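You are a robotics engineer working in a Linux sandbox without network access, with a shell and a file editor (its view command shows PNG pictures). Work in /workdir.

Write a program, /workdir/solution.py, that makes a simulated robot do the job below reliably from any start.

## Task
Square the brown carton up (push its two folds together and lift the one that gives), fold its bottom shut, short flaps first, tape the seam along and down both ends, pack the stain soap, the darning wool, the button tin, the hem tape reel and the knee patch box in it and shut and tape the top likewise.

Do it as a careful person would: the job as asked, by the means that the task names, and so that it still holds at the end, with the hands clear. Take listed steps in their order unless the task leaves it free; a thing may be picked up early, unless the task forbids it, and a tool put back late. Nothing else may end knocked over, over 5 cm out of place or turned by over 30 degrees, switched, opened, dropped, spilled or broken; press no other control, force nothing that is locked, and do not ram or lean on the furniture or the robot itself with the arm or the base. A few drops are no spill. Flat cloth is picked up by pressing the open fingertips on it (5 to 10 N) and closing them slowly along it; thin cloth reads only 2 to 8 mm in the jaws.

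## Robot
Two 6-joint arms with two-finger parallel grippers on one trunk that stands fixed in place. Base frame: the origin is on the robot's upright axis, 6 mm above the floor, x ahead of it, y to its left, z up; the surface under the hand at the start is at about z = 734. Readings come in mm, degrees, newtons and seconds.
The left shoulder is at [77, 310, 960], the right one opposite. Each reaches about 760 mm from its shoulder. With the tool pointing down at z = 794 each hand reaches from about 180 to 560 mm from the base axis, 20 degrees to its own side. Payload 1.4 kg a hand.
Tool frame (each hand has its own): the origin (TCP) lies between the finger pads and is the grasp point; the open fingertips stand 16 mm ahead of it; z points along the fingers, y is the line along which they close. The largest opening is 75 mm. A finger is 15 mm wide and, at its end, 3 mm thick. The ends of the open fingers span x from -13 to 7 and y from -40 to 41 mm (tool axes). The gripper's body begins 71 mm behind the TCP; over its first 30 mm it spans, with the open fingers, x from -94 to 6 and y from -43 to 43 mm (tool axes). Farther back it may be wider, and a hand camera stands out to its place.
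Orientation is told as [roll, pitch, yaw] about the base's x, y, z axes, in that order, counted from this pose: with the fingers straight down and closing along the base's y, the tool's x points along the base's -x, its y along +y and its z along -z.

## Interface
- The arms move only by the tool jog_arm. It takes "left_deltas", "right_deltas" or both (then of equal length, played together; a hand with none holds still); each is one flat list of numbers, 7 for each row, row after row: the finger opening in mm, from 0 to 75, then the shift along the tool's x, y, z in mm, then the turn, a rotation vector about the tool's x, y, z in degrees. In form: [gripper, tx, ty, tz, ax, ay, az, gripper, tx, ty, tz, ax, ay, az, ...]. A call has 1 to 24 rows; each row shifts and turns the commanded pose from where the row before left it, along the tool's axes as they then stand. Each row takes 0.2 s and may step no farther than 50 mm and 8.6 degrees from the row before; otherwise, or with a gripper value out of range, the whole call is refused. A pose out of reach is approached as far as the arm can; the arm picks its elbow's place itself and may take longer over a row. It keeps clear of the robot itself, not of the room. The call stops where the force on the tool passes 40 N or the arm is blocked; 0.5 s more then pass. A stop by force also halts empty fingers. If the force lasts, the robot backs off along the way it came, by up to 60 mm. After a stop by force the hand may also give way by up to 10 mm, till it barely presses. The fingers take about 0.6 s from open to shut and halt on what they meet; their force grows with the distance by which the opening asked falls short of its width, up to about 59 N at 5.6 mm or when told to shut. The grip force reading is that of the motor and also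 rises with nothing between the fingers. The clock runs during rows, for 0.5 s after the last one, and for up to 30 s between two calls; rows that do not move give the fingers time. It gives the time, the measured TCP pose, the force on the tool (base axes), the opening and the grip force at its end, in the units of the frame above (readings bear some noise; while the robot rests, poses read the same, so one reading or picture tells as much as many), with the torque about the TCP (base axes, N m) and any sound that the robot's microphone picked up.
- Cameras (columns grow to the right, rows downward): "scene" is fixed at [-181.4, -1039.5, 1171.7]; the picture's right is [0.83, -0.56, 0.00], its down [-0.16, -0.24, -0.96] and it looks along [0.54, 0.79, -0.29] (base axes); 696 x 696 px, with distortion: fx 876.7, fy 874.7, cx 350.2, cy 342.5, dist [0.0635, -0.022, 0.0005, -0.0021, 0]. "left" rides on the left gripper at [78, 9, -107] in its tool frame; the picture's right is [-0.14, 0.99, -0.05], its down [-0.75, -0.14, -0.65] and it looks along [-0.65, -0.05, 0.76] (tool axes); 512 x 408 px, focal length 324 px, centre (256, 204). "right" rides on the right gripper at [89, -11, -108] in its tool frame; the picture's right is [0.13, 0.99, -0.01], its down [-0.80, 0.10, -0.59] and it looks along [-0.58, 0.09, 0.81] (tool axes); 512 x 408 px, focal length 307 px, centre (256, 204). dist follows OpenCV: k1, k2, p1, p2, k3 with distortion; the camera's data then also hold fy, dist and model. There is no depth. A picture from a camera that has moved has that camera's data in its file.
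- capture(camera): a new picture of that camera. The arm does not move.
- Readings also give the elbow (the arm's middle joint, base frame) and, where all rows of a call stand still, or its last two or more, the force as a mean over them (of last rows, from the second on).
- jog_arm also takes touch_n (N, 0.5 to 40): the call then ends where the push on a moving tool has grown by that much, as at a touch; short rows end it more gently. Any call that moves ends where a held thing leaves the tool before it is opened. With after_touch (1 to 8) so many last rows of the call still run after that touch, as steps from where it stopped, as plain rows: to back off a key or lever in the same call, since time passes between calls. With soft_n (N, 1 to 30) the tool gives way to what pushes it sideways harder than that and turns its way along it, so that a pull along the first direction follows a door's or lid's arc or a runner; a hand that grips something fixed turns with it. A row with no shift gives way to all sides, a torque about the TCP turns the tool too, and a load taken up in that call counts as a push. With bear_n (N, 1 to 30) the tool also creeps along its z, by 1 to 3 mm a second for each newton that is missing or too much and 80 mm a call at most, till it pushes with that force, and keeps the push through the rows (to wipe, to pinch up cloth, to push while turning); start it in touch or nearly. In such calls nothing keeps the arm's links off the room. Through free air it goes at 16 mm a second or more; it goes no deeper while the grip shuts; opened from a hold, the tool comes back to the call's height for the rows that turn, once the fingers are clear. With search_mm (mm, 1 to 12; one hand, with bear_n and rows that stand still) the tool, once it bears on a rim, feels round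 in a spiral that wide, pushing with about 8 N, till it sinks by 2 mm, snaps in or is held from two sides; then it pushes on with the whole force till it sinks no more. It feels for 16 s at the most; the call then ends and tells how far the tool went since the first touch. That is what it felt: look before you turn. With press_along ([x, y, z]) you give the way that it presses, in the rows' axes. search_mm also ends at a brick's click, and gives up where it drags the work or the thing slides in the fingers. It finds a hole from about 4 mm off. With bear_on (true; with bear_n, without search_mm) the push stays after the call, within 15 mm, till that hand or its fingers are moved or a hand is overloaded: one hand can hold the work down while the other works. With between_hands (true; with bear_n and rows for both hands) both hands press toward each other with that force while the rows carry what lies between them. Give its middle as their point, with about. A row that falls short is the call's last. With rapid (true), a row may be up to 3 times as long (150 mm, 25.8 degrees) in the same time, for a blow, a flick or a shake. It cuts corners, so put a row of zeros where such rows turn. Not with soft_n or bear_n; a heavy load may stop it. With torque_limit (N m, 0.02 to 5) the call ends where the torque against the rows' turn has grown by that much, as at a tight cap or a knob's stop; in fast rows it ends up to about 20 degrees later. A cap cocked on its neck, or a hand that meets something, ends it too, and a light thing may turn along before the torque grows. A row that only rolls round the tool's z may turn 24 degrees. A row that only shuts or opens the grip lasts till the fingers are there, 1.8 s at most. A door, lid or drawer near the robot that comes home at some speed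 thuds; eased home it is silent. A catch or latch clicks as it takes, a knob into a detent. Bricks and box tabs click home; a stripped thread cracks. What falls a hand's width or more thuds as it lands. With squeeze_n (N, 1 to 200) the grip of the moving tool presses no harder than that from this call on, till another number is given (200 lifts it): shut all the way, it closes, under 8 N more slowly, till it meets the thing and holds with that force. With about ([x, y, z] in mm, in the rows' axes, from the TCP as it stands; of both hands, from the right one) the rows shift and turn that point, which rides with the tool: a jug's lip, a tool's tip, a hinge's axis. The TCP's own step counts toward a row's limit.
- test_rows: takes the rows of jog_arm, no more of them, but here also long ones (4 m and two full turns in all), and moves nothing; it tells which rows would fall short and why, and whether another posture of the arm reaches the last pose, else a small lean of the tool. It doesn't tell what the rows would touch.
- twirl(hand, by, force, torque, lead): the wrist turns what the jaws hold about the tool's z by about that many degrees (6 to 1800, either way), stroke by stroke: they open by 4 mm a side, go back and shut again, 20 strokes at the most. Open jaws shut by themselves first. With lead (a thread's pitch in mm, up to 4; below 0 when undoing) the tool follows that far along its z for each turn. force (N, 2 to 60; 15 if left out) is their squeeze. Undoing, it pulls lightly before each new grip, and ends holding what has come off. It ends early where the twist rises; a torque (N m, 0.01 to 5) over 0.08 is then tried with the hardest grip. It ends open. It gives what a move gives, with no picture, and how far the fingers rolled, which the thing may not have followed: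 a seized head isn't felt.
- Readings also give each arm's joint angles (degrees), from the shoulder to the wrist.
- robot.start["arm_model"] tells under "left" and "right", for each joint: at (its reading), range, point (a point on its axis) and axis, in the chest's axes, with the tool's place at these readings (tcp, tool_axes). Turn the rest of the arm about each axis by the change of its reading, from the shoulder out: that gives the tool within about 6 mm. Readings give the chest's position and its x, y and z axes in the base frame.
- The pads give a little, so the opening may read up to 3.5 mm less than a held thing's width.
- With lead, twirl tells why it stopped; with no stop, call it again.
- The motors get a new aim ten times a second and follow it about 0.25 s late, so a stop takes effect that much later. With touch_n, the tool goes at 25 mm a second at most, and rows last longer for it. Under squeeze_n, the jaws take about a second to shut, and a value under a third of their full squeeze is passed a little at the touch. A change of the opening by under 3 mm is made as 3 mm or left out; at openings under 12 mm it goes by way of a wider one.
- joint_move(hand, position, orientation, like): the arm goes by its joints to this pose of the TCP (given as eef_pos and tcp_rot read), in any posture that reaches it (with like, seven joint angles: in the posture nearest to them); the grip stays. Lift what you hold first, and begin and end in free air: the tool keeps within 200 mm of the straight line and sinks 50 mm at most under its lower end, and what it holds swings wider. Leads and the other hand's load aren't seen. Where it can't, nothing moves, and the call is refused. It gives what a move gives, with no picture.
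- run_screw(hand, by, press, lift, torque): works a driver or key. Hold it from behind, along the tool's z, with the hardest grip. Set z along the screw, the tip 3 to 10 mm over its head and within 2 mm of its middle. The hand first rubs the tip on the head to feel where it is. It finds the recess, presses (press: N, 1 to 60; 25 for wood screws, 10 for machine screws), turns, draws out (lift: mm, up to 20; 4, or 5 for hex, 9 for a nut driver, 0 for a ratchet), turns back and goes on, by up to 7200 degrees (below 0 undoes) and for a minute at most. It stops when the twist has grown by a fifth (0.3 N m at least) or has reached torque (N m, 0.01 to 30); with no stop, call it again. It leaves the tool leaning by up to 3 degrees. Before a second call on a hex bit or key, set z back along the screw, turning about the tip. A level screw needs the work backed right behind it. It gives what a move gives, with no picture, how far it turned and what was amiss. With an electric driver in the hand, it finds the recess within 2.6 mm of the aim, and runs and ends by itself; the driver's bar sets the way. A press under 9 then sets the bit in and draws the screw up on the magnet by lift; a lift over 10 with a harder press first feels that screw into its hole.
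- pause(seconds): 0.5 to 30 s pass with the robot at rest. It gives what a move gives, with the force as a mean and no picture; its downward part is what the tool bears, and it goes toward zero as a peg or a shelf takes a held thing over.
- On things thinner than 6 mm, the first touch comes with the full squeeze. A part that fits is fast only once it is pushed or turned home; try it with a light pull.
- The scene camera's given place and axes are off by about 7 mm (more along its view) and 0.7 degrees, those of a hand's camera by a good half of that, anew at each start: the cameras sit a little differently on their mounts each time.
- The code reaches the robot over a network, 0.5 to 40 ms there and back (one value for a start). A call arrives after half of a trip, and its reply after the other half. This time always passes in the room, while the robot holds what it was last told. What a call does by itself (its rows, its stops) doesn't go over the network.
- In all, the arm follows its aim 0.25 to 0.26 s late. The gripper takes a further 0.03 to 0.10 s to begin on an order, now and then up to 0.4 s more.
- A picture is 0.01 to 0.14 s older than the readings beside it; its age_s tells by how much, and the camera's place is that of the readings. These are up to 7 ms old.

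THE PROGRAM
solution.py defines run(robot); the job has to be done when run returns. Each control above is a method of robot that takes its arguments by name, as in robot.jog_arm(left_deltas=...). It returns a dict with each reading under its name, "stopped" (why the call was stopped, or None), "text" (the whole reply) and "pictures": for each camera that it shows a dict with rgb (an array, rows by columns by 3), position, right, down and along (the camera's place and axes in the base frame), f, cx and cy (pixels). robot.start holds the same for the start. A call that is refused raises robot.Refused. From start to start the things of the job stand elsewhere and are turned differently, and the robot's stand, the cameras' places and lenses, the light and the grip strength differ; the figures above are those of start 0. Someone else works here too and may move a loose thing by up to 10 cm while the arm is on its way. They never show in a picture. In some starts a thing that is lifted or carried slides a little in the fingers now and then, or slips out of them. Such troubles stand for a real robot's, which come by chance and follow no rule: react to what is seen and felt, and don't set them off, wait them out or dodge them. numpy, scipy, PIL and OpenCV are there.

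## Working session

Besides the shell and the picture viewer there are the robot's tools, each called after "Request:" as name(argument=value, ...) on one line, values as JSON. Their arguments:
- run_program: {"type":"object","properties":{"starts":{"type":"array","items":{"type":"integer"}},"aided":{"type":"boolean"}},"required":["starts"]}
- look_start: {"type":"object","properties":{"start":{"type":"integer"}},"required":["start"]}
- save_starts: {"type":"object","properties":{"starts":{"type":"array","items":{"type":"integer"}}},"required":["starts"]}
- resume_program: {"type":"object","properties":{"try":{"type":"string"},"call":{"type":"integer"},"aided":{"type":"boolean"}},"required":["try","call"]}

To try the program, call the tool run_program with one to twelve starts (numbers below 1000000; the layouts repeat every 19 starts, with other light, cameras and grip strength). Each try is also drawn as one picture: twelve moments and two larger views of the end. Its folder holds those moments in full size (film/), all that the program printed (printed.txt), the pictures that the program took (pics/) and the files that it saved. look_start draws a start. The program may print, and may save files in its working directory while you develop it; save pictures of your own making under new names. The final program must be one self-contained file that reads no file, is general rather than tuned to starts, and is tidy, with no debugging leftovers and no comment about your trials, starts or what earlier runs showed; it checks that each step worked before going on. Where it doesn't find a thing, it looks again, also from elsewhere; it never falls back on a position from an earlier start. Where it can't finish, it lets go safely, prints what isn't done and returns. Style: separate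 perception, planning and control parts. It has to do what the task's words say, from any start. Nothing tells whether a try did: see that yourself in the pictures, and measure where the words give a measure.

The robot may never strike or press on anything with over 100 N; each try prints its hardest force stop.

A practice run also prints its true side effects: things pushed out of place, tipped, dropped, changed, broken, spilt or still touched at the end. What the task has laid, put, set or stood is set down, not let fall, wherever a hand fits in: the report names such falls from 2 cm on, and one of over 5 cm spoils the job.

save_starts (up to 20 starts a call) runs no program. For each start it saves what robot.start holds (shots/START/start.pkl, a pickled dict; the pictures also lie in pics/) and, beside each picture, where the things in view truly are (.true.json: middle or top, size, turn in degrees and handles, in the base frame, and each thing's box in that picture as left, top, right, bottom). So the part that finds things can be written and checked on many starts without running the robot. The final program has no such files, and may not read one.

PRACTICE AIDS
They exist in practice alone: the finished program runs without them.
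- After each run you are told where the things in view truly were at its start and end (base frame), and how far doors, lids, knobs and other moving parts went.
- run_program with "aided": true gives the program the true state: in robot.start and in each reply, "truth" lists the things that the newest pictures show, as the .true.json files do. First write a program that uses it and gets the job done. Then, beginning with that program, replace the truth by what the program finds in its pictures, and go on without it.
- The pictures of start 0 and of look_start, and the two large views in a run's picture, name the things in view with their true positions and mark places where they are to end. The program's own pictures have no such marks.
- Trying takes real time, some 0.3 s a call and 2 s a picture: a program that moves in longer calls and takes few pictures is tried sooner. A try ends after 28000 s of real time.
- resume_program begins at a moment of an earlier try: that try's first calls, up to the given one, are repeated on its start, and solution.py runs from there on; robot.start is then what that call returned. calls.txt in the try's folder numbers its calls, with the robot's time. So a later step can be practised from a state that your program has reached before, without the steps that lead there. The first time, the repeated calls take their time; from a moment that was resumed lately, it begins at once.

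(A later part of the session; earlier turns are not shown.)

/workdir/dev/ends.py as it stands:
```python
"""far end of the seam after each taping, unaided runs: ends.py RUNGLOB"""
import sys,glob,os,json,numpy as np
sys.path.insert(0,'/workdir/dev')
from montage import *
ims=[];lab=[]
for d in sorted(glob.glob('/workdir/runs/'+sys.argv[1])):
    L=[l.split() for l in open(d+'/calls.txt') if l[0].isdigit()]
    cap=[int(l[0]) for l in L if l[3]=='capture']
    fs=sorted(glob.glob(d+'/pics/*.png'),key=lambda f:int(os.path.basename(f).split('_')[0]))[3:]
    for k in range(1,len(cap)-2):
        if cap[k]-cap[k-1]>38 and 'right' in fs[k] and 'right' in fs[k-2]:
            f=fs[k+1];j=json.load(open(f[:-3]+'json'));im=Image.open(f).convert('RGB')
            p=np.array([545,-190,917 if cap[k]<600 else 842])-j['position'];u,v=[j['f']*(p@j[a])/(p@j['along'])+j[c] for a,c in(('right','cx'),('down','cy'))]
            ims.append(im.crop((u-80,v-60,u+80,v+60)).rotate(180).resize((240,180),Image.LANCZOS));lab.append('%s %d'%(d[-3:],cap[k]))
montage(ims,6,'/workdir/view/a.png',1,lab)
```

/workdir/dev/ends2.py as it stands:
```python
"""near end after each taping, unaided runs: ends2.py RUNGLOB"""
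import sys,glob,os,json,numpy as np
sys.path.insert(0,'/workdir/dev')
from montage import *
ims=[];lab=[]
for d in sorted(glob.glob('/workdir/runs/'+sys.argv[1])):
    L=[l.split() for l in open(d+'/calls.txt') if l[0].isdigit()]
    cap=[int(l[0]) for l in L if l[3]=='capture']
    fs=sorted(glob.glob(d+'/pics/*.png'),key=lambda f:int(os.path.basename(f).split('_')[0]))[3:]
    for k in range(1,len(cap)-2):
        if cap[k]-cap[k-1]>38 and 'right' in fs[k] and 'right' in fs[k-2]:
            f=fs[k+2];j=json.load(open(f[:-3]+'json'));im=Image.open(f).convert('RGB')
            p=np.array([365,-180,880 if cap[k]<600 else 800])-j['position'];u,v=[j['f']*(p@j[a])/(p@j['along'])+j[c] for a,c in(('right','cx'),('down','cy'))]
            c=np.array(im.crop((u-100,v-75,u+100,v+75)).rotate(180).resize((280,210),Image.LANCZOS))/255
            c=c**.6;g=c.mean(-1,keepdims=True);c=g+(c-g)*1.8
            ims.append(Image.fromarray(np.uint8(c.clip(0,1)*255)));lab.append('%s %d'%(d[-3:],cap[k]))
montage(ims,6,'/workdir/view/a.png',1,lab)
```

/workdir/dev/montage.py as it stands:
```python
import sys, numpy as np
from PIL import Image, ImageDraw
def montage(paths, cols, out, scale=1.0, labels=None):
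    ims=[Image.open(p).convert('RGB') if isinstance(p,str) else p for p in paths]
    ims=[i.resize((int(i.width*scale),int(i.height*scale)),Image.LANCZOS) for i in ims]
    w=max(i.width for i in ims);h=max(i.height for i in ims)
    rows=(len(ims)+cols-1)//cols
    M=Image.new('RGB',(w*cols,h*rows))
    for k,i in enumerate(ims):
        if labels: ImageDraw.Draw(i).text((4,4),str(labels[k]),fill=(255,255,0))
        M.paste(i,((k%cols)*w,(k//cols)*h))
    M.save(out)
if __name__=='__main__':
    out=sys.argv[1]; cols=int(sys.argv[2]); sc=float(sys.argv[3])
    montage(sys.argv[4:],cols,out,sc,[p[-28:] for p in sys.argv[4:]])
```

Request:
run_program(starts=[272,274,275,276,278,279,282,285,286,287,288,289])

```text
start 272: the program ran to its end; ended at 2070 s after 986 calls; force stops 0; side effects: none; picture: runs/127_start272/film.png
truly, at the start (base frame, mm): stain soap middle [485.0, 163.0, 769.0], turned 95.0 degrees; brown carton inside top [443.0, -62.0, 827.0], turned -84.0 degrees; darning wool middle [353.0, 201.0, 775.0], turned 70.0 degrees; button tin middle [368.0, 126.0, 768.0], turned 10.0 degrees; hem tape reel middle [458.0, 237.0, 769.0], turned -122.0 degrees; knee patch box middle [535.0, 250.0, 766.0], turned -31.0 degrees; brown carton left bottom flap middle [400.0, -31.0, 757.0], turned to 0.0 degrees (shut 90.0, open 0.0); brown carton front bottom flap middle [399.0, -67.0, 750.0], turned to 0.0 degrees (shut 90.0, open 0.0); brown carton back bottom flap middle [415.0, -216.0, 759.0], turned to 0.0 degrees (shut 90.0, open 0.0); brown carton left wall middle [484.0, -23.0, 757.0], turned to 2.0 degrees (shut 90.0, open 0.0); brown carton right bottom flap middle [422.0, -250.0, 753.0], turned to -0.0 degrees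 (shut 90.0, open 0.0); brown carton back wall middle [503.0, -207.0, 759.0], turned to 178.0 degrees (shut 90.0, open 0.0); brown carton right wall middle [507.0, -242.0, 753.0], turned to 2.0 degrees (shut 90.0, open 0.0); brown carton left top flap middle [568.0, -14.0, 757.0], turned to 0.0 degrees (shut 90.0, open 0.0); brown carton front top flap middle [576.0, -48.0, 750.0], turned to 0.0 degrees (shut 90.0, open 0.0); brown carton back top flap middle [591.0, -197.0, 759.0], turned to 0.0 degrees (shut 90.0, open 0.0)
truly, at the end (base frame, mm): brown carton middle [476.0, -100.0, 801.0], turned 0.0 degrees; brown carton left top flap middle [406.0, -175.0, 848.0], turned to 90.0 degrees (shut 90.0, open 0.0); brown carton back top flap middle [483.0, -215.0, 851.0], turned to 90.3 degrees (shut 90.0, open 0.0); brown carton left wall middle [368.0, -177.0, 801.0], turned to 87.5 degrees (shut 90.0, open 0.0); brown carton back wall middle [483.0, -253.0, 801.0], turned to 92.5 degrees (shut 90.0, open 0.0); brown carton front top flap middle [476.0, -138.0, 851.0], turned to 90.3 degrees (shut 90.0, open 0.0); goods board middle [458.0, 198.0, 752.0], turned -65.0 degrees; brown carton right top flap middle [553.0, -178.0, 848.0], turned to 90.1 degrees (shut 90.0, open 0.0); brown carton back bottom flap middle [483.0, -215.0, 750.0], turned to 90.0 degrees (shut 90.0, open 0.0); red tape gun middle [566.0, -450.0, 778.0], turned 9.0 degrees
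truly, parts that move: brown carton left bottom flap turns from 90 (shut) to 0 (open) degrees: 0 at the start, 0 to 153.2 on the way, 89.7 at the end; brown carton front bottom flap turns from 90 (shut) to 0 (open) degrees: 0 at the start, -3.9 to 90.4 on the way, 90 at the end; brown carton back bottom flap turns from 90 (shut) to 0 (open) degrees: 0 at the start, -10.4 to 90.4 on the way, 90 at the end; brown carton left wall turns from 90 (shut) to 0 (open) degrees: 2 at the start, 2 to 135 on the way, 87.5 at the end; brown carton right bottom flap turns from 90 (shut) to 0 (open) degrees: -0 at the start, -0 to 152.7 on the way, 89.7 at the end; brown carton back wall turns from 90 (shut) to 0 (open) degrees: 178 at the start, 45 to 178 on the way, 92.5 at the end; brown carton right wall turns from 90 (shut) to 0 (open) degrees: 2 at the start, 2 to 135 on the way, 87.5 at the end; brown carton left top flap turns from 90 (shut) to 0 (open) degrees: 0 at the start, 0 to 149.2 on the way, 90 at the end
Setback: the tape was not heard to run down the near end and to part there.
The carton is packed and sealed.

start 274: the program ran to its end; ended at 1861 s after 898 calls; force stops 0; side effects: none; picture: runs/127_start274/film.png
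truly, at the start (base frame, mm): brown carton middle [526.0, -53.0, 748.0], turned -95.0 degrees; stain soap middle [537.0, 215.0, 766.0], turned 165.0 degrees; brown carton inside top [482.0, -49.0, 825.0], turned -95.0 degrees; darning wool middle [366.0, 217.0, 772.0], turned 38.0 degrees; button tin middle [345.0, 134.0, 766.0], turned 156.0 degrees; hem tape reel middle [439.0, 232.0, 766.0], turned -178.0 degrees; knee patch box middle [473.0, 146.0, 763.0], turned 3.0 degrees; brown carton front bottom flap middle [438.0, -44.0, 748.0], turned to 0.0 degrees (shut 90.0, open 0.0); brown carton left bottom flap middle [445.0, -10.0, 754.0], turned to 0.0 degrees (shut 90.0, open 0.0); brown carton back bottom flap middle [424.0, -194.0, 757.0], turned to 0.0 degrees (shut 90.0, open 0.0); brown carton right bottom flap middle [424.0, -229.0, 750.0], turned to -0.0 degrees (shut 90.0, open 0.0); brown carton left wall middle [529.0, -18.0, 754.0], turned to 2.0 degrees (shut 90.0, open 0.0); brown carton back wall middle [512.0, -202.0, 757.0], turned to 178.0 degrees (shut 90.0, open 0.0); brown carton right wall middle [509.0, -237.0, 750.0], turned to 2.0 degrees (shut 90.0, open 0.0); goods board middle [450.0, 188.0, 749.0], turned -80.0 degrees; brown carton left top flap middle [614.0, -26.0, 754.0], turned to 0.0 degrees (shut 90.0, open 0.0)
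truly, at the end (base frame, mm): brown carton middle [463.0, -82.0, 798.0], turned 3.0 degrees; brown carton left top flap middle [397.0, -161.0, 845.0], turned to 90.1 degrees (shut 90.0, open 0.0); brown carton back top flap middle [476.0, -197.0, 849.0], turned to 90.3 degrees (shut 90.0, open 0.0); brown carton left wall middle [359.0, -165.0, 798.0], turned to 87.4 degrees (shut 90.0, open 0.0); brown carton back wall middle [478.0, -235.0, 798.0], turned to 92.6 degrees (shut 90.0, open 0.0); goods board middle [450.0, 188.0, 749.0], turned -80.0 degrees; brown carton front top flap middle [465.0, -120.0, 849.0], turned to 90.3 degrees (shut 90.0, open 0.0); brown carton back bottom flap middle [476.0, -197.0, 748.0], turned to 90.0 degrees (shut 90.0, open 0.0)
truly, parts that move: brown carton front bottom flap turns from 90 (shut) to 0 (open) degrees: 0 at the start, -4.4 to 90.3 on the way, 90 at the end; brown carton left bottom flap turns from 90 (shut) to 0 (open) degrees: 0 at the start, 0 to 151.2 on the way, 89.7 at the end; brown carton back bottom flap turns from 90 (shut) to 0 (open) degrees: 0 at the start, -10.1 to 90.3 on the way, 90 at the end; brown carton right bottom flap turns from 90 (shut) to 0 (open) degrees: -0 at the start, -0 to 151.2 on the way, 89.7 at the end; brown carton left wall turns from 90 (shut) to 0 (open) degrees: 2 at the start, 2 to 135 on the way, 87.4 at the end; brown carton back wall turns from 90 (shut) to 0 (open) degrees: 178 at the start, 45 to 178 on the way, 92.6 at the end; brown carton right wall turns from 90 (shut) to 0 (open) degrees: 2 at the start, 2 to 135 on the way, 87.4 at the end; brown carton left top flap turns from 90 (shut) to 0 (open) degrees: 0 at the start, 0 to 150.7 on the way, 90.1 at the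 end
The carton is packed and sealed.

start 275: the program ran to its end; ended at 1860 s after 892 calls; force stops 0; side effects: none; picture: runs/127_start275/film.png
truly, at the start (base frame, mm): brown carton middle [488.0, -166.0, 742.0], turned -89.0 degrees; stain soap middle [585.0, 63.0, 760.0], turned -68.0 degrees; brown carton inside top [444.0, -167.0, 819.0], turned -89.0 degrees; darning wool middle [485.0, 57.0, 766.0], turned 61.0 degrees; button tin middle [385.0, 93.0, 760.0], turned 161.0 degrees; hem tape reel middle [525.0, 137.0, 760.0], turned 171.0 degrees; knee patch box middle [403.0, 161.0, 757.0], turned 139.0 degrees; brown carton front bottom flap middle [399.0, -168.0, 742.0], turned to 0.0 degrees (shut 90.0, open 0.0); brown carton back bottom flap middle [403.0, -318.0, 751.0], turned to 0.0 degrees (shut 90.0, open 0.0); brown carton left bottom flap middle [403.0, -133.0, 748.0], turned to 0.0 degrees (shut 90.0, open 0.0); brown carton right bottom flap middle [407.0, -353.0, 745.0], turned to -0.0 degrees (shut 90.0, open 0.0); brown carton left wall middle [488.0, -131.0, 748.0], turned to 2.0 degrees (shut 90.0, open 0.0); brown carton back wall middle [492.0, -316.0, 751.0], turned to 178.0 degrees (shut 90.0, open 0.0); brown carton front top flap middle [577.0, -164.0, 742.0], turned to 0.0 degrees (shut 90.0, open 0.0); brown carton left top flap middle [572.0, -129.0, 748.0], turned to 0.0 degrees (shut 90.0, open 0.0); brown carton back top flap middle [580.0, -314.0, 751.0], turned to 0.0 degrees (shut 90.0, open 0.0)
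truly, at the end (base frame, mm): brown carton middle [470.0, -104.0, 793.0], turned 0.0 degrees; brown carton left top flap middle [400.0, -180.0, 839.0], turned to 90.0 degrees (shut 90.0, open 0.0); brown carton back top flap middle [477.0, -219.0, 843.0], turned to 90.3 degrees (shut 90.0, open 0.0); brown carton left wall middle [362.0, -181.0, 793.0], turned to 87.5 degrees (shut 90.0, open 0.0); brown carton back wall middle [477.0, -257.0, 793.0], turned to 92.5 degrees (shut 90.0, open 0.0); brown carton front top flap middle [470.0, -142.0, 843.0], turned to 90.3 degrees (shut 90.0, open 0.0); red tape gun middle [512.0, -558.0, 769.0], turned 9.0 degrees
truly, parts that move: brown carton front bottom flap turns from 90 (shut) to 0 (open) degrees: 0 at the start, -5.2 to 90.4 on the way, 90 at the end; brown carton back bottom flap turns from 90 (shut) to 0 (open) degrees: 0 at the start, -13.5 to 90.3 on the way, 90 at the end; brown carton left bottom flap turns from 90 (shut) to 0 (open) degrees: 0 at the start, -0.1 to 152.8 on the way, 89.7 at the end; brown carton right bottom flap turns from 90 (shut) to 0 (open) degrees: -0 at the start, -0 to 151 on the way, 89.7 at the end; brown carton left wall turns from 90 (shut) to 0 (open) degrees: 2 at the start, 2 to 135 on the way, 87.5 at the end; brown carton back wall turns from 90 (shut) to 0 (open) degrees: 178 at the start, 45 to 178 on the way, 92.5 at the end; brown carton front top flap turns from 90 (shut) to 0 (open) degrees: 0 at the start, -1.7 to 90.4 on the way, 90.3 at the end; brown carton left top flap turns from 90 (shut) to 0 (open) degrees: 0 at the start, 0 to 147.6 on the way, 90 at the end
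The carton is packed and sealed.

start 276: the program ran to its end; ended at 1917 s after 923 calls; force stops 0; side effects: none; picture: runs/127_start276/film.png
truly, at the start (base frame, mm): brown carton middle [525.0, -123.0, 750.0], turned -81.0 degrees; stain soap middle [551.0, 136.0, 768.0], turned 147.0 degrees; brown carton inside top [480.0, -129.0, 827.0], turned -81.0 degrees; darning wool middle [463.0, 81.0, 774.0], turned 104.0 degrees; button tin middle [367.0, 96.0, 768.0], turned -126.0 degrees; hem tape reel middle [470.0, 169.0, 768.0], turned 101.0 degrees; knee patch box middle [354.0, 183.0, 765.0], turned -73.0 degrees; brown carton left bottom flap middle [435.0, -101.0, 756.0], turned to 0.0 degrees (shut 90.0, open 0.0); brown carton front bottom flap middle [437.0, -136.0, 750.0], turned to 0.0 degrees (shut 90.0, open 0.0); brown carton left wall middle [519.0, -88.0, 756.0], turned to 2.0 degrees (shut 90.0, open 0.0); brown carton back bottom flap middle [459.0, -284.0, 759.0], turned to 0.0 degrees (shut 90.0, open 0.0); brown carton right bottom flap middle [468.0, -318.0, 753.0], turned to -0.0 degrees (shut 90.0, open 0.0); brown carton back wall middle [547.0, -271.0, 759.0], turned to 178.0 degrees (shut 90.0, open 0.0); brown carton left top flap middle [603.0, -75.0, 756.0], turned to 0.0 degrees (shut 90.0, open 0.0); goods board middle [457.0, 133.0, 751.0], turned -97.0 degrees; brown carton right wall middle [552.0, -306.0, 753.0], turned to 2.0 degrees (shut 90.0, open 0.0)
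truly, at the end (base frame, mm): brown carton middle [464.0, -89.0, 801.0], turned 2.0 degrees; brown carton left top flap middle [395.0, -167.0, 847.0], turned to 90.0 degrees (shut 90.0, open 0.0); brown carton back top flap middle [473.0, -204.0, 851.0], turned to 90.3 degrees (shut 90.0, open 0.0); brown carton left wall middle [357.0, -169.0, 801.0], turned to 87.6 degrees (shut 90.0, open 0.0); brown carton back wall middle [474.0, -242.0, 801.0], turned to 92.4 degrees (shut 90.0, open 0.0); brown carton front top flap middle [465.0, -127.0, 851.0], turned to 90.3 degrees (shut 90.0, open 0.0); goods board middle [457.0, 133.0, 751.0], turned -97.0 degrees; red tape gun middle [517.0, -530.0, 777.0], turned 1.0 degrees; brown carton back bottom flap middle [473.0, -204.0, 750.0], turned to 90.0 degrees (shut 90.0, open 0.0)
truly, parts that move: brown carton left bottom flap turns from 90 (shut) to 0 (open) degrees: 0 at the start, -0.8 to 153.1 on the way, 89.7 at the end; brown carton front bottom flap turns from 90 (shut) to 0 (open) degrees: 0 at the start, -3 to 90.4 on the way, 90 at the end; brown carton left wall turns from 90 (shut) to 0 (open) degrees: 2 at the start, 2 to 135 on the way, 87.6 at the end; brown carton back bottom flap turns from 90 (shut) to 0 (open) degrees: 0 at the start, -8.8 to 90.4 on the way, 90 at the end; brown carton right bottom flap turns from 90 (shut) to 0 (open) degrees: -0 at the start, -1 to 151.4 on the way, 89.7 at the end; brown carton back wall turns from 90 (shut) to 0 (open) degrees: 178 at the start, 45 to 178 on the way, 92.4 at the end; brown carton left top flap turns from 90 (shut) to 0 (open) degrees: 0 at the start, -0.5 to 150.1 on the way, 90 at the end; brown carton right wall turns from 90 (shut) to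 0 (open) degrees: 2 at the start, 2 to 135 on the way, 87.6 at the end
Setback: a move was cut short (stopped in row 7 (left hand): the held thing left the tool; the commanded pose is now the measured one).
The carton is packed and sealed.

start 278: the program ran to its end; ended at 1761 s after 873 calls; force stops 0; side effects: none; picture: runs/127_start278/film.png
truly, at the start (base frame, mm): brown carton middle [501.0, -103.0, 735.0], turned -72.0 degrees; stain soap middle [471.0, 104.0, 753.0], turned 63.0 degrees; brown carton inside top [458.0, -116.0, 811.0], turned -72.0 degrees; darning wool middle [544.0, 156.0, 759.0], turned -100.0 degrees; button tin middle [365.0, 136.0, 752.0], turned 44.0 degrees; hem tape reel middle [462.0, 220.0, 753.0], turned -154.0 degrees; knee patch box middle [366.0, 221.0, 750.0], turned -150.0 degrees; brown carton left bottom flap middle [409.0, -95.0, 741.0], turned to 0.0 degrees (shut 90.0, open 0.0); brown carton front bottom flap middle [416.0, -130.0, 735.0], turned to 0.0 degrees (shut 90.0, open 0.0); goods board middle [460.0, 156.0, 736.0], turned -99.0 degrees; brown carton back bottom flap middle [462.0, -272.0, 744.0], turned to 0.0 degrees (shut 90.0, open 0.0); brown carton left wall middle [490.0, -69.0, 741.0], turned to 2.0 degrees (shut 90.0, open 0.0); brown carton right bottom flap middle [476.0, -305.0, 737.0], turned to -0.0 degrees (shut 90.0, open 0.0); brown carton back wall middle [547.0, -245.0, 744.0], turned to 178.0 degrees (shut 90.0, open 0.0); brown carton left top flap middle [571.0, -43.0, 741.0], turned to 0.0 degrees (shut 90.0, open 0.0); brown carton right wall middle [557.0, -279.0, 737.0], turned to 2.0 degrees (shut 90.0, open 0.0)
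truly, at the end (base frame, mm): brown carton middle [464.0, -112.0, 785.0], turned 0.0 degrees; brown carton left top flap middle [393.0, -187.0, 832.0], turned to 90.0 degrees (shut 90.0, open 0.0); brown carton back top flap middle [470.0, -227.0, 836.0], turned to 90.3 degrees (shut 90.0, open 0.0); brown carton left wall middle [355.0, -188.0, 785.0], turned to 87.5 degrees (shut 90.0, open 0.0); brown carton back wall middle [470.0, -266.0, 785.0], turned to 92.5 degrees (shut 90.0, open 0.0); brown carton front top flap middle [464.0, -150.0, 836.0], turned to 90.3 degrees (shut 90.0, open 0.0); goods board middle [459.0, 158.0, 736.0], turned -99.0 degrees; red tape gun middle [493.0, -545.0, 762.0], turned 15.0 degrees; brown carton back bottom flap middle [470.0, -227.0, 735.0], turned to 90.0 degrees (shut 90.0, open 0.0)
truly, parts that move: brown carton left bottom flap turns from 90 (shut) to 0 (open) degrees: 0 at the start, 0 to 153 on the way, 89.7 at the end; brown carton front bottom flap turns from 90 (shut) to 0 (open) degrees: 0 at the start, -1.6 to 90.4 on the way, 90 at the end; brown carton back bottom flap turns from 90 (shut) to 0 (open) degrees: 0 at the start, -8.9 to 90.4 on the way, 90 at the end; brown carton left wall turns from 90 (shut) to 0 (open) degrees: 2 at the start, 2 to 135 on the way, 87.5 at the end; brown carton right bottom flap turns from 90 (shut) to 0 (open) degrees: -0 at the start, -0 to 150.1 on the way, 89.7 at the end; brown carton back wall turns from 90 (shut) to 0 (open) degrees: 178 at the start, 45 to 178 on the way, 92.5 at the end; brown carton left top flap turns from 90 (shut) to 0 (open) degrees: 0 at the start, 0 to 149.2 on the way, 90 at the end; brown carton right wall turns from 90 (shut) to 0 (open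) degrees: 2 at the start, 2 to 135 on the way, 87.5 at the end
The carton is packed and sealed.

start 279: the program ran to its end; ended at 1845 s after 889 calls; force stops 0; side effects: none; picture: runs/127_start279/film.png
truly, at the start (base frame, mm): stain soap middle [518.0, 117.0, 768.0], turned 118.0 degrees; brown carton inside top [458.0, -154.0, 826.0], turned -72.0 degrees; darning wool middle [416.0, 173.0, 774.0], turned -49.0 degrees; button tin middle [398.0, 89.0, 767.0], turned 53.0 degrees; hem tape reel middle [505.0, 210.0, 768.0], turned -48.0 degrees; knee patch box middle [599.0, 148.0, 765.0], turned 113.0 degrees; brown carton left bottom flap middle [409.0, -132.0, 756.0], turned to 0.0 degrees (shut 90.0, open 0.0); brown carton front bottom flap middle [416.0, -167.0, 750.0], turned to 0.0 degrees (shut 90.0, open 0.0); brown carton left wall middle [490.0, -107.0, 756.0], turned to 2.0 degrees (shut 90.0, open 0.0); brown carton back bottom flap middle [462.0, -310.0, 759.0], turned to 0.0 degrees (shut 90.0, open 0.0); brown carton right bottom flap middle [476.0, -342.0, 752.0], turned to -0.0 degrees (shut 90.0, open 0.0); brown carton left top flap middle [571.0, -81.0, 756.0], turned to 0.0 degrees (shut 90.0, open 0.0); brown carton back wall middle [546.0, -283.0, 759.0], turned to 178.0 degrees (shut 90.0, open 0.0); brown carton front top flap middle [585.0, -113.0, 750.0], turned to 0.0 degrees (shut 90.0, open 0.0); brown carton right wall middle [557.0, -316.0, 752.0], turned to 2.0 degrees (shut 90.0, open 0.0); brown carton back top flap middle [631.0, -256.0, 759.0], turned to 0.0 degrees (shut 90.0, open 0.0)
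truly, at the end (base frame, mm): brown carton middle [461.0, -91.0, 800.0], turned 1.0 degrees; brown carton left top flap middle [392.0, -168.0, 847.0], turned to 90.1 degrees (shut 90.0, open 0.0); brown carton back top flap middle [470.0, -206.0, 851.0], turned to 90.3 degrees (shut 90.0, open 0.0); brown carton left wall middle [354.0, -170.0, 800.0], turned to 87.5 degrees (shut 90.0, open 0.0); brown carton back wall middle [471.0, -244.0, 800.0], turned to 92.5 degrees (shut 90.0, open 0.0); brown carton front top flap middle [462.0, -129.0, 851.0], turned to 90.3 degrees (shut 90.0, open 0.0); red tape gun middle [514.0, -520.0, 777.0], turned 4.0 degrees; brown carton back bottom flap middle [470.0, -206.0, 750.0], turned to 90.0 degrees (shut 90.0, open 0.0); goods board middle [512.0, 144.0, 751.0], turned -86.0 degrees
truly, parts that move: brown carton left bottom flap turns from 90 (shut) to 0 (open) degrees: 0 at the start, -0.7 to 152.2 on the way, 89.7 at the end; brown carton front bottom flap turns from 90 (shut) to 0 (open) degrees: 0 at the start, -4.2 to 90.4 on the way, 90 at the end; brown carton left wall turns from 90 (shut) to 0 (open) degrees: 2 at the start, 2 to 135 on the way, 87.5 at the end; brown carton back bottom flap turns from 90 (shut) to 0 (open) degrees: 0 at the start, -13.1 to 90.4 on the way, 90 at the end; brown carton right bottom flap turns from 90 (shut) to 0 (open) degrees: -0 at the start, -0 to 152.1 on the way, 89.7 at the end; brown carton left top flap turns from 90 (shut) to 0 (open) degrees: 0 at the start, 0 to 151 on the way, 90.1 at the end; brown carton back wall turns from 90 (shut) to 0 (open) degrees: 178 at the start, 45 to 178 on the way, 92.5 at the end; brown carton front top flap turns from 90 (shut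) to 0 (open) degrees: 0 at the start, -1.5 to 90.3 on the way, 90.3 at the end
The carton is packed and sealed.

start 282: the program ran to its end; ended at 1831 s after 895 calls; force stops 0; side effects: none; picture: runs/127_start282/film.png
truly, at the start (base frame, mm): brown carton middle [509.0, -170.0, 738.0], turned -62.0 degrees; stain soap middle [485.0, 70.0, 756.0], turned -114.0 degrees; brown carton inside top [470.0, -192.0, 815.0], turned -62.0 degrees; darning wool middle [406.0, 144.0, 762.0], turned -109.0 degrees; button tin middle [380.0, 80.0, 756.0], turned 62.0 degrees; hem tape reel middle [519.0, 144.0, 756.0], turned 68.0 degrees; knee patch box middle [599.0, 106.0, 753.0], turned 24.0 degrees; brown carton left bottom flap middle [417.0, -180.0, 744.0], turned to 0.0 degrees (shut 90.0, open 0.0); brown carton front bottom flap middle [431.0, -213.0, 738.0], turned to 0.0 degrees (shut 90.0, open 0.0); brown carton left wall middle [492.0, -139.0, 744.0], turned to 2.0 degrees (shut 90.0, open 0.0); brown carton back bottom flap middle [502.0, -344.0, 747.0], turned to 0.0 degrees (shut 90.0, open 0.0); brown carton right bottom flap middle [522.0, -373.0, 740.0], turned to -0.0 degrees (shut 90.0, open 0.0); brown carton back wall middle [580.0, -302.0, 747.0], turned to 178.0 degrees (shut 90.0, open 0.0); brown carton left top flap middle [567.0, -99.0, 744.0], turned to 0.0 degrees (shut 90.0, open 0.0); brown carton front top flap middle [587.0, -128.0, 738.0], turned to 0.0 degrees (shut 90.0, open 0.0); brown carton right wall middle [597.0, -333.0, 740.0], turned to 2.0 degrees (shut 90.0, open 0.0)
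truly, at the end (base frame, mm): brown carton middle [482.0, -98.0, 788.0], turned 1.0 degrees; brown carton left top flap middle [413.0, -175.0, 835.0], turned to 90.3 degrees (shut 90.0, open 0.0); brown carton back top flap middle [490.0, -213.0, 839.0], turned to 90.3 degrees (shut 90.0, open 0.0); brown carton left wall middle [375.0, -177.0, 788.0], turned to 87.7 degrees (shut 90.0, open 0.0); brown carton back wall middle [491.0, -252.0, 788.0], turned to 92.3 degrees (shut 90.0, open 0.0); red tape gun middle [442.0, -527.0, 765.0], turned -29.0 degrees; brown carton front top flap middle [483.0, -136.0, 839.0], turned to 90.3 degrees (shut 90.0, open 0.0); brown carton back bottom flap middle [490.0, -213.0, 738.0], turned to 90.0 degrees (shut 90.0, open 0.0); goods board middle [496.0, 116.0, 739.0], turned -90.0 degrees
truly, parts that move: brown carton left bottom flap turns from 90 (shut) to 0 (open) degrees: 0 at the start, 0 to 151.9 on the way, 89.7 at the end; brown carton front bottom flap turns from 90 (shut) to 0 (open) degrees: 0 at the start, -4.2 to 90.4 on the way, 90 at the end; brown carton left wall turns from 90 (shut) to 0 (open) degrees: 2 at the start, 2 to 135 on the way, 87.7 at the end; brown carton back bottom flap turns from 90 (shut) to 0 (open) degrees: 0 at the start, -10.1 to 90.4 on the way, 90 at the end; brown carton right bottom flap turns from 90 (shut) to 0 (open) degrees: -0 at the start, -0.1 to 150.7 on the way, 89.7 at the end; brown carton back wall turns from 90 (shut) to 0 (open) degrees: 178 at the start, 45 to 178 on the way, 92.3 at the end; brown carton left top flap turns from 90 (shut) to 0 (open) degrees: 0 at the start, 0 to 150.1 on the way, 90.3 at the end; brown carton front top flap turns from 90 (shut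) to 0 (open) degrees: 0 at the start, -2.1 to 90.3 on the way, 90.3 at the end
The carton is packed and sealed.

start 285: the program ran to its end; ended at 1855 s after 884 calls; force stops 0; side effects: none; picture: runs/127_start285/film.png
truly, at the start (base frame, mm): brown carton middle [496.0, -139.0, 751.0], turned -72.0 degrees; stain soap middle [551.0, 109.0, 770.0], turned -174.0 degrees; brown carton inside top [454.0, -152.0, 828.0], turned -72.0 degrees; darning wool middle [459.0, 69.0, 776.0], turned 110.0 degrees; button tin middle [356.0, 53.0, 769.0], turned -112.0 degrees; hem tape reel middle [458.0, 171.0, 770.0], turned 121.0 degrees; knee patch box middle [358.0, 139.0, 767.0], turned -122.0 degrees; brown carton left bottom flap middle [405.0, -131.0, 758.0], turned to 0.0 degrees (shut 90.0, open 0.0); brown carton front bottom flap middle [412.0, -166.0, 751.0], turned to 0.0 degrees (shut 90.0, open 0.0); brown carton left wall middle [486.0, -105.0, 758.0], turned to 2.0 degrees (shut 90.0, open 0.0); brown carton back bottom flap middle [458.0, -308.0, 760.0], turned to 0.0 degrees (shut 90.0, open 0.0); brown carton right bottom flap middle [472.0, -341.0, 754.0], turned to -0.0 degrees (shut 90.0, open 0.0); brown carton left top flap middle [567.0, -79.0, 758.0], turned to 0.0 degrees (shut 90.0, open 0.0); brown carton back wall middle [542.0, -281.0, 760.0], turned to 178.0 degrees (shut 90.0, open 0.0); brown carton front top flap middle [581.0, -111.0, 751.0], turned to 0.0 degrees (shut 90.0, open 0.0); goods board middle [461.0, 110.0, 753.0], turned -85.0 degrees
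truly, at the end (base frame, mm): brown carton middle [460.0, -86.0, 802.0], turned 2.0 degrees; brown carton left top flap middle [391.0, -165.0, 849.0], turned to 90.3 degrees (shut 90.0, open 0.0); brown carton back top flap middle [468.0, -201.0, 852.0], turned to 90.3 degrees (shut 90.0, open 0.0); brown carton left wall middle [353.0, -167.0, 802.0], turned to 88.8 degrees (shut 90.0, open 0.0); brown carton back wall middle [470.0, -239.0, 802.0], turned to 91.2 degrees (shut 90.0, open 0.0); brown carton front top flap middle [462.0, -124.0, 852.0], turned to 90.3 degrees (shut 90.0, open 0.0); red tape gun middle [488.0, -553.0, 779.0], turned -8.0 degrees; goods board middle [462.0, 111.0, 753.0], turned -86.0 degrees; brown carton back bottom flap middle [468.0, -201.0, 751.0], turned to 90.0 degrees (shut 90.0, open 0.0)
truly, parts that move: brown carton left bottom flap turns from 90 (shut) to 0 (open) degrees: 0 at the start, -0.3 to 152.8 on the way, 89.7 at the end; brown carton front bottom flap turns from 90 (shut) to 0 (open) degrees: 0 at the start, -3.4 to 90.5 on the way, 90 at the end; brown carton left wall turns from 90 (shut) to 0 (open) degrees: 2 at the start, 2 to 135 on the way, 88.8 at the end; brown carton back bottom flap turns from 90 (shut) to 0 (open) degrees: 0 at the start, -10.8 to 90.5 on the way, 90 at the end; brown carton right bottom flap turns from 90 (shut) to 0 (open) degrees: -0 at the start, -0.1 to 152.8 on the way, 89.7 at the end; brown carton left top flap turns from 90 (shut) to 0 (open) degrees: 0 at the start, 0 to 149 on the way, 90.3 at the end; brown carton back wall turns from 90 (shut) to 0 (open) degrees: 178 at the start, 45 to 178 on the way, 91.2 at the end; brown carton front top flap turns from 90 (shut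) to 0 (open) degrees: 0 at the start, -1.2 to 90.3 on the way, 90.3 at the end
The carton is packed and sealed.

start 286: the program ran to its end; ended at 1865 s after 894 calls; force stops 0; side effects: none; picture: runs/127_start286/film.png
truly, at the start (base frame, mm): brown carton middle [449.0, -174.0, 743.0], turned -117.0 degrees; stain soap middle [466.0, 32.0, 761.0], turned -96.0 degrees; brown carton inside top [409.0, -153.0, 820.0], turned -117.0 degrees; darning wool middle [561.0, 55.0, 767.0], turned 8.0 degrees; button tin middle [335.0, 49.0, 761.0], turned 97.0 degrees; hem tape reel middle [454.0, 135.0, 761.0], turned -34.0 degrees; knee patch box middle [373.0, 132.0, 758.0], turned -39.0 degrees; brown carton back bottom flap middle [302.0, -267.0, 752.0], turned to 0.0 degrees (shut 90.0, open 0.0); brown carton front bottom flap middle [370.0, -133.0, 743.0], turned to 0.0 degrees (shut 90.0, open 0.0); brown carton left bottom flap middle [389.0, -104.0, 750.0], turned to 0.0 degrees (shut 90.0, open 0.0); brown carton right bottom flap middle [290.0, -300.0, 746.0], turned to -0.0 degrees (shut 90.0, open 0.0); goods board middle [457.0, 82.0, 744.0], turned -94.0 degrees; brown carton back wall middle [381.0, -307.0, 752.0], turned to 178.0 degrees (shut 90.0, open 0.0); brown carton left wall middle [465.0, -142.0, 750.0], turned to 2.0 degrees (shut 90.0, open 0.0); brown carton right wall middle [365.0, -339.0, 746.0], turned to 2.0 degrees (shut 90.0, open 0.0); brown carton back top flap middle [460.0, -348.0, 752.0], turned to 0.0 degrees (shut 90.0, open 0.0)
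truly, at the end (base frame, mm): brown carton middle [472.0, -221.0, 794.0], turned -173.0 degrees; brown carton right top flap middle [387.0, -153.0, 841.0], turned to 90.1 degrees (shut 90.0, open 0.0); brown carton front top flap middle [468.0, -183.0, 844.0], turned to 90.3 degrees (shut 90.0, open 0.0); brown carton right wall middle [349.0, -159.0, 794.0], turned to 87.5 degrees (shut 90.0, open 0.0); red tape gun middle [399.0, -593.0, 770.0], turned -2.0 degrees; brown carton back top flap middle [452.0, -108.0, 844.0], turned to 90.3 degrees (shut 90.0, open 0.0); brown carton front bottom flap middle [468.0, -183.0, 743.0], turned to 90.0 degrees (shut 90.0, open 0.0)
truly, parts that move: brown carton back bottom flap turns from 90 (shut) to 0 (open) degrees: 0 at the start, -12.4 to 90.4 on the way, 90 at the end; brown carton front bottom flap turns from 90 (shut) to 0 (open) degrees: 0 at the start, -4.7 to 90.4 on the way, 90 at the end; brown carton left bottom flap turns from 90 (shut) to 0 (open) degrees: 0 at the start, 0 to 154 on the way, 89.7 at the end; brown carton right bottom flap turns from 90 (shut) to 0 (open) degrees: -0 at the start, -0 to 153.2 on the way, 89.7 at the end; brown carton back wall turns from 90 (shut) to 0 (open) degrees: 178 at the start, 45 to 178 on the way, 92.5 at the end; brown carton left wall turns from 90 (shut) to 0 (open) degrees: 2 at the start, 2 to 135 on the way, 87.5 at the end; brown carton right wall turns from 90 (shut) to 0 (open) degrees: 2 at the start, 2 to 135 on the way, 87.5 at the end; brown carton back top flap turns from 90 (shut) to 0 (open) degrees: 0 at the start, -1.6 to 90.4 on the way, 90.3 at the end
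The carton is packed and sealed.

start 287: the program ran to its end; ended at 1811 s after 869 calls; force stops 0; side effects: none; picture: runs/127_start287/film.png
truly, at the start (base frame, mm): stain soap middle [464.0, 35.0, 766.0], turned -59.0 degrees; brown carton inside top [449.0, -172.0, 825.0], turned -104.0 degrees; darning wool middle [369.0, 96.0, 772.0], turned -112.0 degrees; button tin middle [374.0, 11.0, 766.0], turned 32.0 degrees; hem tape reel middle [453.0, 136.0, 766.0], turned 9.0 degrees; knee patch box middle [564.0, 79.0, 763.0], turned -171.0 degrees; brown carton front bottom flap middle [406.0, -162.0, 748.0], turned to 0.0 degrees (shut 90.0, open 0.0); brown carton back bottom flap middle [370.0, -307.0, 757.0], turned to 0.0 degrees (shut 90.0, open 0.0); brown carton left bottom flap middle [418.0, -128.0, 754.0], turned to 0.0 degrees (shut 90.0, open 0.0); brown carton right bottom flap middle [366.0, -342.0, 750.0], turned to -0.0 degrees (shut 90.0, open 0.0); brown carton back wall middle [457.0, -328.0, 757.0], turned to 178.0 degrees (shut 90.0, open 0.0); brown carton left wall middle [500.0, -148.0, 754.0], turned to 2.0 degrees (shut 90.0, open 0.0); brown carton right wall middle [448.0, -362.0, 750.0], turned to 2.0 degrees (shut 90.0, open 0.0); brown carton left top flap middle [583.0, -168.0, 754.0], turned to 0.0 degrees (shut 90.0, open 0.0); brown carton front top flap middle [578.0, -203.0, 748.0], turned to 0.0 degrees (shut 90.0, open 0.0); brown carton back top flap middle [543.0, -349.0, 757.0], turned to 0.0 degrees (shut 90.0, open 0.0)
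truly, at the end (base frame, mm): brown carton middle [476.0, -117.0, 798.0], turned -2.0 degrees; brown carton left top flap middle [403.0, -190.0, 845.0], turned to 90.3 degrees (shut 90.0, open 0.0); brown carton back top flap middle [478.0, -233.0, 849.0], turned to 90.3 degrees (shut 90.0, open 0.0); brown carton left wall middle [365.0, -190.0, 798.0], turned to 87.8 degrees (shut 90.0, open 0.0); brown carton back wall middle [476.0, -271.0, 798.0], turned to 92.2 degrees (shut 90.0, open 0.0); brown carton front top flap middle [475.0, -155.0, 849.0], turned to 90.3 degrees (shut 90.0, open 0.0); red tape gun middle [427.0, -596.0, 775.0], turned -1.0 degrees; goods board middle [472.0, 75.0, 749.0], turned -75.0 degrees
truly, parts that move: brown carton front bottom flap turns from 90 (shut) to 0 (open) degrees: 0 at the start, -3.6 to 90.4 on the way, 90 at the end; brown carton back bottom flap turns from 90 (shut) to 0 (open) degrees: 0 at the start, -15.2 to 90.4 on the way, 90 at the end; brown carton left bottom flap turns from 90 (shut) to 0 (open) degrees: 0 at the start, 0 to 153.5 on the way, 89.7 at the end; brown carton right bottom flap turns from 90 (shut) to 0 (open) degrees: -0 at the start, -0 to 153.3 on the way, 89.7 at the end; brown carton back wall turns from 90 (shut) to 0 (open) degrees: 178 at the start, 45 to 178 on the way, 92.2 at the end; brown carton left wall turns from 90 (shut) to 0 (open) degrees: 2 at the start, 2 to 135 on the way, 87.8 at the end; brown carton right wall turns from 90 (shut) to 0 (open) degrees: 2 at the start, 2 to 135 on the way, 87.8 at the end; brown carton left top flap turns from 90 (shut) to 0 (open) degrees: 0 at the start, 0 to 151.4 on the way, 90.3 at the end
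The carton is packed and sealed.

start 288: the program ran to its end; ended at 1793 s after 864 calls; force stops 0; side effects: none; picture: runs/127_start288/film.png
truly, at the start (base frame, mm): brown carton middle [419.0, -223.0, 738.0], turned -99.0 degrees; stain soap middle [578.0, 30.0, 757.0], turned 43.0 degrees; brown carton inside top [375.0, -216.0, 815.0], turned -99.0 degrees; darning wool middle [480.0, -8.0, 763.0], turned 47.0 degrees; button tin middle [387.0, -15.0, 756.0], turned -169.0 degrees; hem tape reel middle [507.0, 75.0, 757.0], turned 131.0 degrees; knee patch box middle [390.0, 68.0, 754.0], turned -131.0 degrees; brown carton front bottom flap middle [332.0, -209.0, 738.0], turned to 0.0 degrees (shut 90.0, open 0.0); brown carton left bottom flap middle [341.0, -174.0, 745.0], turned to 0.0 degrees (shut 90.0, open 0.0); brown carton left wall middle [425.0, -188.0, 745.0], turned to 2.0 degrees (shut 90.0, open 0.0); brown carton back bottom flap middle [307.0, -356.0, 748.0], turned to 0.0 degrees (shut 90.0, open 0.0); brown carton back wall middle [395.0, -371.0, 748.0], turned to 178.0 degrees (shut 90.0, open 0.0); brown carton right bottom flap middle [306.0, -392.0, 741.0], turned to -0.0 degrees (shut 90.0, open 0.0); brown carton left top flap middle [509.0, -202.0, 745.0], turned to 0.0 degrees (shut 90.0, open 0.0); brown carton front top flap middle [507.0, -237.0, 738.0], turned to 0.0 degrees (shut 90.0, open 0.0); brown carton back top flap middle [483.0, -385.0, 748.0], turned to 0.0 degrees (shut 90.0, open 0.0)
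truly, at the end (base frame, mm): brown carton middle [488.0, -277.0, 789.0], turned -179.0 degrees; brown carton right top flap middle [412.0, -200.0, 835.0], turned to 91.7 degrees (shut 90.0, open 0.0); brown carton front top flap middle [487.0, -238.0, 840.0], turned to 90.3 degrees (shut 90.0, open 0.0); brown carton right wall middle [374.0, -201.0, 789.0], turned to 89.0 degrees (shut 90.0, open 0.0); brown carton back top flap middle [484.0, -161.0, 839.0], turned to 90.4 degrees (shut 90.0, open 0.0); red tape gun middle [364.0, -620.0, 766.0], turned -3.0 degrees; brown carton back wall middle [484.0, -123.0, 789.0], turned to 91.0 degrees (shut 90.0, open 0.0)
truly, parts that move: brown carton front bottom flap turns from 90 (shut) to 0 (open) degrees: 0 at the start, -5.5 to 90.4 on the way, 90 at the end; brown carton left bottom flap turns from 90 (shut) to 0 (open) degrees: 0 at the start, -1.3 to 152.5 on the way, 89.7 at the end; brown carton left wall turns from 90 (shut) to 0 (open) degrees: 2 at the start, 2 to 135 on the way, 89 at the end; brown carton back bottom flap turns from 90 (shut) to 0 (open) degrees: 0 at the start, -19.6 to 90.5 on the way, 90 at the end; brown carton back wall turns from 90 (shut) to 0 (open) degrees: 178 at the start, 45 to 178 on the way, 91 at the end; brown carton right bottom flap turns from 90 (shut) to 0 (open) degrees: -0 at the start, -0 to 151.8 on the way, 89.7 at the end; brown carton left top flap turns from 90 (shut) to 0 (open) degrees: 0 at the start, -1.7 to 147.8 on the way, 91 at the end; brown carton front top flap turns from 90 (shut) to 0 (open) degrees: 0 at the start, -3.5 to 90.4 on the way, 90.3 at the end
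Setback: the fingers missed the hem tape reel.
The carton is packed and sealed.

start 289: the program ran to its end; ended at 1871 s after 915 calls; force stops 0; side effects: none; picture: runs/127_start289/film.png
truly, at the start (base frame, mm): stain soap middle [547.0, 156.0, 757.0], turned -47.0 degrees; brown carton inside top [476.0, -40.0, 816.0], turned -99.0 degrees; darning wool middle [445.0, 144.0, 763.0], turned 94.0 degrees; button tin middle [357.0, 157.0, 757.0], turned 121.0 degrees; hem tape reel middle [463.0, 224.0, 757.0], turned -5.0 degrees; knee patch box middle [381.0, 236.0, 754.0], turned -175.0 degrees; brown carton back bottom flap middle [409.0, -181.0, 748.0], turned to 0.0 degrees (shut 90.0, open 0.0); brown carton front bottom flap middle [433.0, -33.0, 739.0], turned to 0.0 degrees (shut 90.0, open 0.0); brown carton left bottom flap middle [442.0, 1.0, 746.0], turned to 0.0 degrees (shut 90.0, open 0.0); brown carton right bottom flap middle [407.0, -216.0, 742.0], turned to -0.0 degrees (shut 90.0, open 0.0); goods board middle [451.0, 185.0, 740.0], turned -96.0 degrees; brown carton back wall middle [496.0, -195.0, 748.0], turned to 178.0 degrees (shut 90.0, open 0.0); brown carton left wall middle [526.0, -12.0, 746.0], turned to 2.0 degrees (shut 90.0, open 0.0); brown carton right wall middle [490.0, -230.0, 742.0], turned to 2.0 degrees (shut 90.0, open 0.0); brown carton back top flap middle [584.0, -209.0, 748.0], turned to 0.0 degrees (shut 90.0, open 0.0); brown carton front top flap middle [608.0, -62.0, 739.0], turned to 0.0 degrees (shut 90.0, open 0.0)
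truly, at the end (base frame, mm): brown carton middle [466.0, -75.0, 790.0], turned 4.0 degrees; brown carton left top flap middle [402.0, -155.0, 836.0], turned to 90.1 degrees (shut 90.0, open 0.0); brown carton back top flap middle [481.0, -190.0, 840.0], turned to 90.3 degrees (shut 90.0, open 0.0); brown carton left wall middle [364.0, -160.0, 790.0], turned to 87.5 degrees (shut 90.0, open 0.0); brown carton back wall middle [484.0, -228.0, 790.0], turned to 92.5 degrees (shut 90.0, open 0.0); goods board middle [451.0, 185.0, 740.0], turned -96.0 degrees; brown carton front top flap middle [469.0, -113.0, 840.0], turned to 90.3 degrees (shut 90.0, open 0.0); red tape gun middle [552.0, -465.0, 766.0], turned 32.0 degrees; brown carton back bottom flap middle [481.0, -190.0, 739.0], turned to 90.0 degrees (shut 90.0, open 0.0)
truly, parts that move: brown carton back bottom flap turns from 90 (shut) to 0 (open) degrees: 0 at the start, -10.8 to 90.4 on the way, 90 at the end; brown carton front bottom flap turns from 90 (shut) to 0 (open) degrees: 0 at the start, -1.7 to 90.4 on the way, 90 at the end; brown carton left bottom flap turns from 90 (shut) to 0 (open) degrees: 0 at the start, 0 to 152.2 on the way, 89.7 at the end; brown carton right bottom flap turns from 90 (shut) to 0 (open) degrees: -0 at the start, -0 to 150.8 on the way, 89.7 at the end; brown carton back wall turns from 90 (shut) to 0 (open) degrees: 178 at the start, 45 to 178 on the way, 92.5 at the end; brown carton left wall turns from 90 (shut) to 0 (open) degrees: 2 at the start, 2 to 135 on the way, 87.5 at the end; brown carton right wall turns from 90 (shut) to 0 (open) degrees: 2 at the start, 2 to 135 on the way, 87.5 at the end; brown carton back top flap turns from 90 (shut) to 0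 (open) degrees: 0 at the start, -3.5 to 90.3 on the way, 90.3 at the end
Setback: a move was cut short (stopped in row 6 (right hand): the held thing left the tool; the commanded pose is now the measured one).
The carton is packed and sealed.
```

```bash
cd /workdir && python3 dev/ends2.py '127_*' && cp view/a.png view/near127.png && python3 dev/ends.py '127_*' && cp view/a.png view/far127.png && python3 dev/inside.py '127_*' && cp view/a.png view/in127.png; ls view/*127*
```

```text
272 [(592, np.int64(2754)), (593, np.int64(2736)), (605, np.int64(567)), (646, np.int64(12392)), (647, np.int64(12359)), (658, np.int64(1285)), (738, np.int64(3761)), (782, np.int64(3219))]
274 [(520, np.int64(13443)), (521, np.int64(13520)), (561, np.int64(781)), (601, np.int64(2555)), (602, np.int64(2563)), (614, np.int64(746)), (652, np.int64(10148)), (653, np.int64(10206)), (665, np.int64(936)), (747, np.int64(2746)), (789, np.int64(1800))]
275 [(515, np.int64(9028)), (516, np.int64(9142)), (596, np.int64(2791)), (597, np.int64(2774)), (607, np.int64(767)), (646, np.int64(7517)), (647, np.int64(7499)), (740, np.int64(3867)), (785, np.int64(2898))]
276 [(545, np.int64(11290)), (546, np.int64(10984)), (587, np.int64(797)), (625, np.int64(2480)), (626, np.int64(2428)), (638, np.int64(943)), (677, np.int64(9269)), (678, np.int64(9454)), (771, np.int64(3924)), (814, np.int64(2536))]
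278 [(496, np.int64(10497)), (497, np.int64(10678)), (538, np.int64(627)), (576, np.int64(2159)), (577, np.int64(2147)), (627, np.int64(6856)), (628, np.int64(6990)), (639, np.int64(527)), (764, np.int64(1967))]
279 [(503, np.int64(10610)), (504, np.int64(10430)), (549, np.int64(789)), (588, np.int64(2955)), (589, np.int64(2957)), (601, np.int64(818)), (642, np.int64(8875)), (643, np.int64(8854)), (655, np.int64(509)), (737, np.int64(3173)), (780, np.int64(2775))]
282 [(517, np.int64(10702)), (518, np.int64(11067)), (562, np.int64(936)), (602, np.int64(2989)), (603, np.int64(3246)), (613, np.int64(1227)), (650, np.int64(10331)), (651, np.int64(10353)), (661, np.int64(1772)), (789, np.int64(2791))]
285 [(501, np.int64(12649)), (502, np.int64(12585)), (547, np.int64(1892)), (585, np.int64(3504)), (586, np.int64(3553)), (598, np.int64(986)), (637, np.int64(9869)), (638, np.int64(9850)), (650, np.int64(502)), (775, np.int64(2275))]
286 [(514, np.int64(5812)), (515, np.int64(5999)), (560, np.int64(1409)), (598, np.int64(2390)), (599, np.int64(2373)), (648, np.int64(6142)), (649, np.int64(6157)), (660, np.int64(719))]
287 [(485, np.int64(2843)), (486, np.int64(2888)), (567, np.int64(2752)), (568, np.int64(2781)), (623, np.int64(2508)), (624, np.int64(2526)), (761, np.int64(3636))]
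288 [(485, np.int64(4579)), (486, np.int64(4781)), (529, np.int64(852)), (565, np.int64(3061)), (566, np.int64(3085)), (577, np.int64(588)), (618, np.int64(2616)), (619, np.int64(2629)), (710, np.int64(2742)), (725, np.int64(1334)), (756, np.int64(2396))]
289 [(534, np.int64(8007)), (535, np.int64(7921)), (577, np.int64(863)), (618, np.int64(2151)), (619, np.int64(2117)), (631, np.int64(984)), (669, np.int64(9678)), (670, np.int64(9706)), (681, np.int64(1537)), (806, np.int64(2064))]
view/far127.png
view/in127.png
view/near127.png
```

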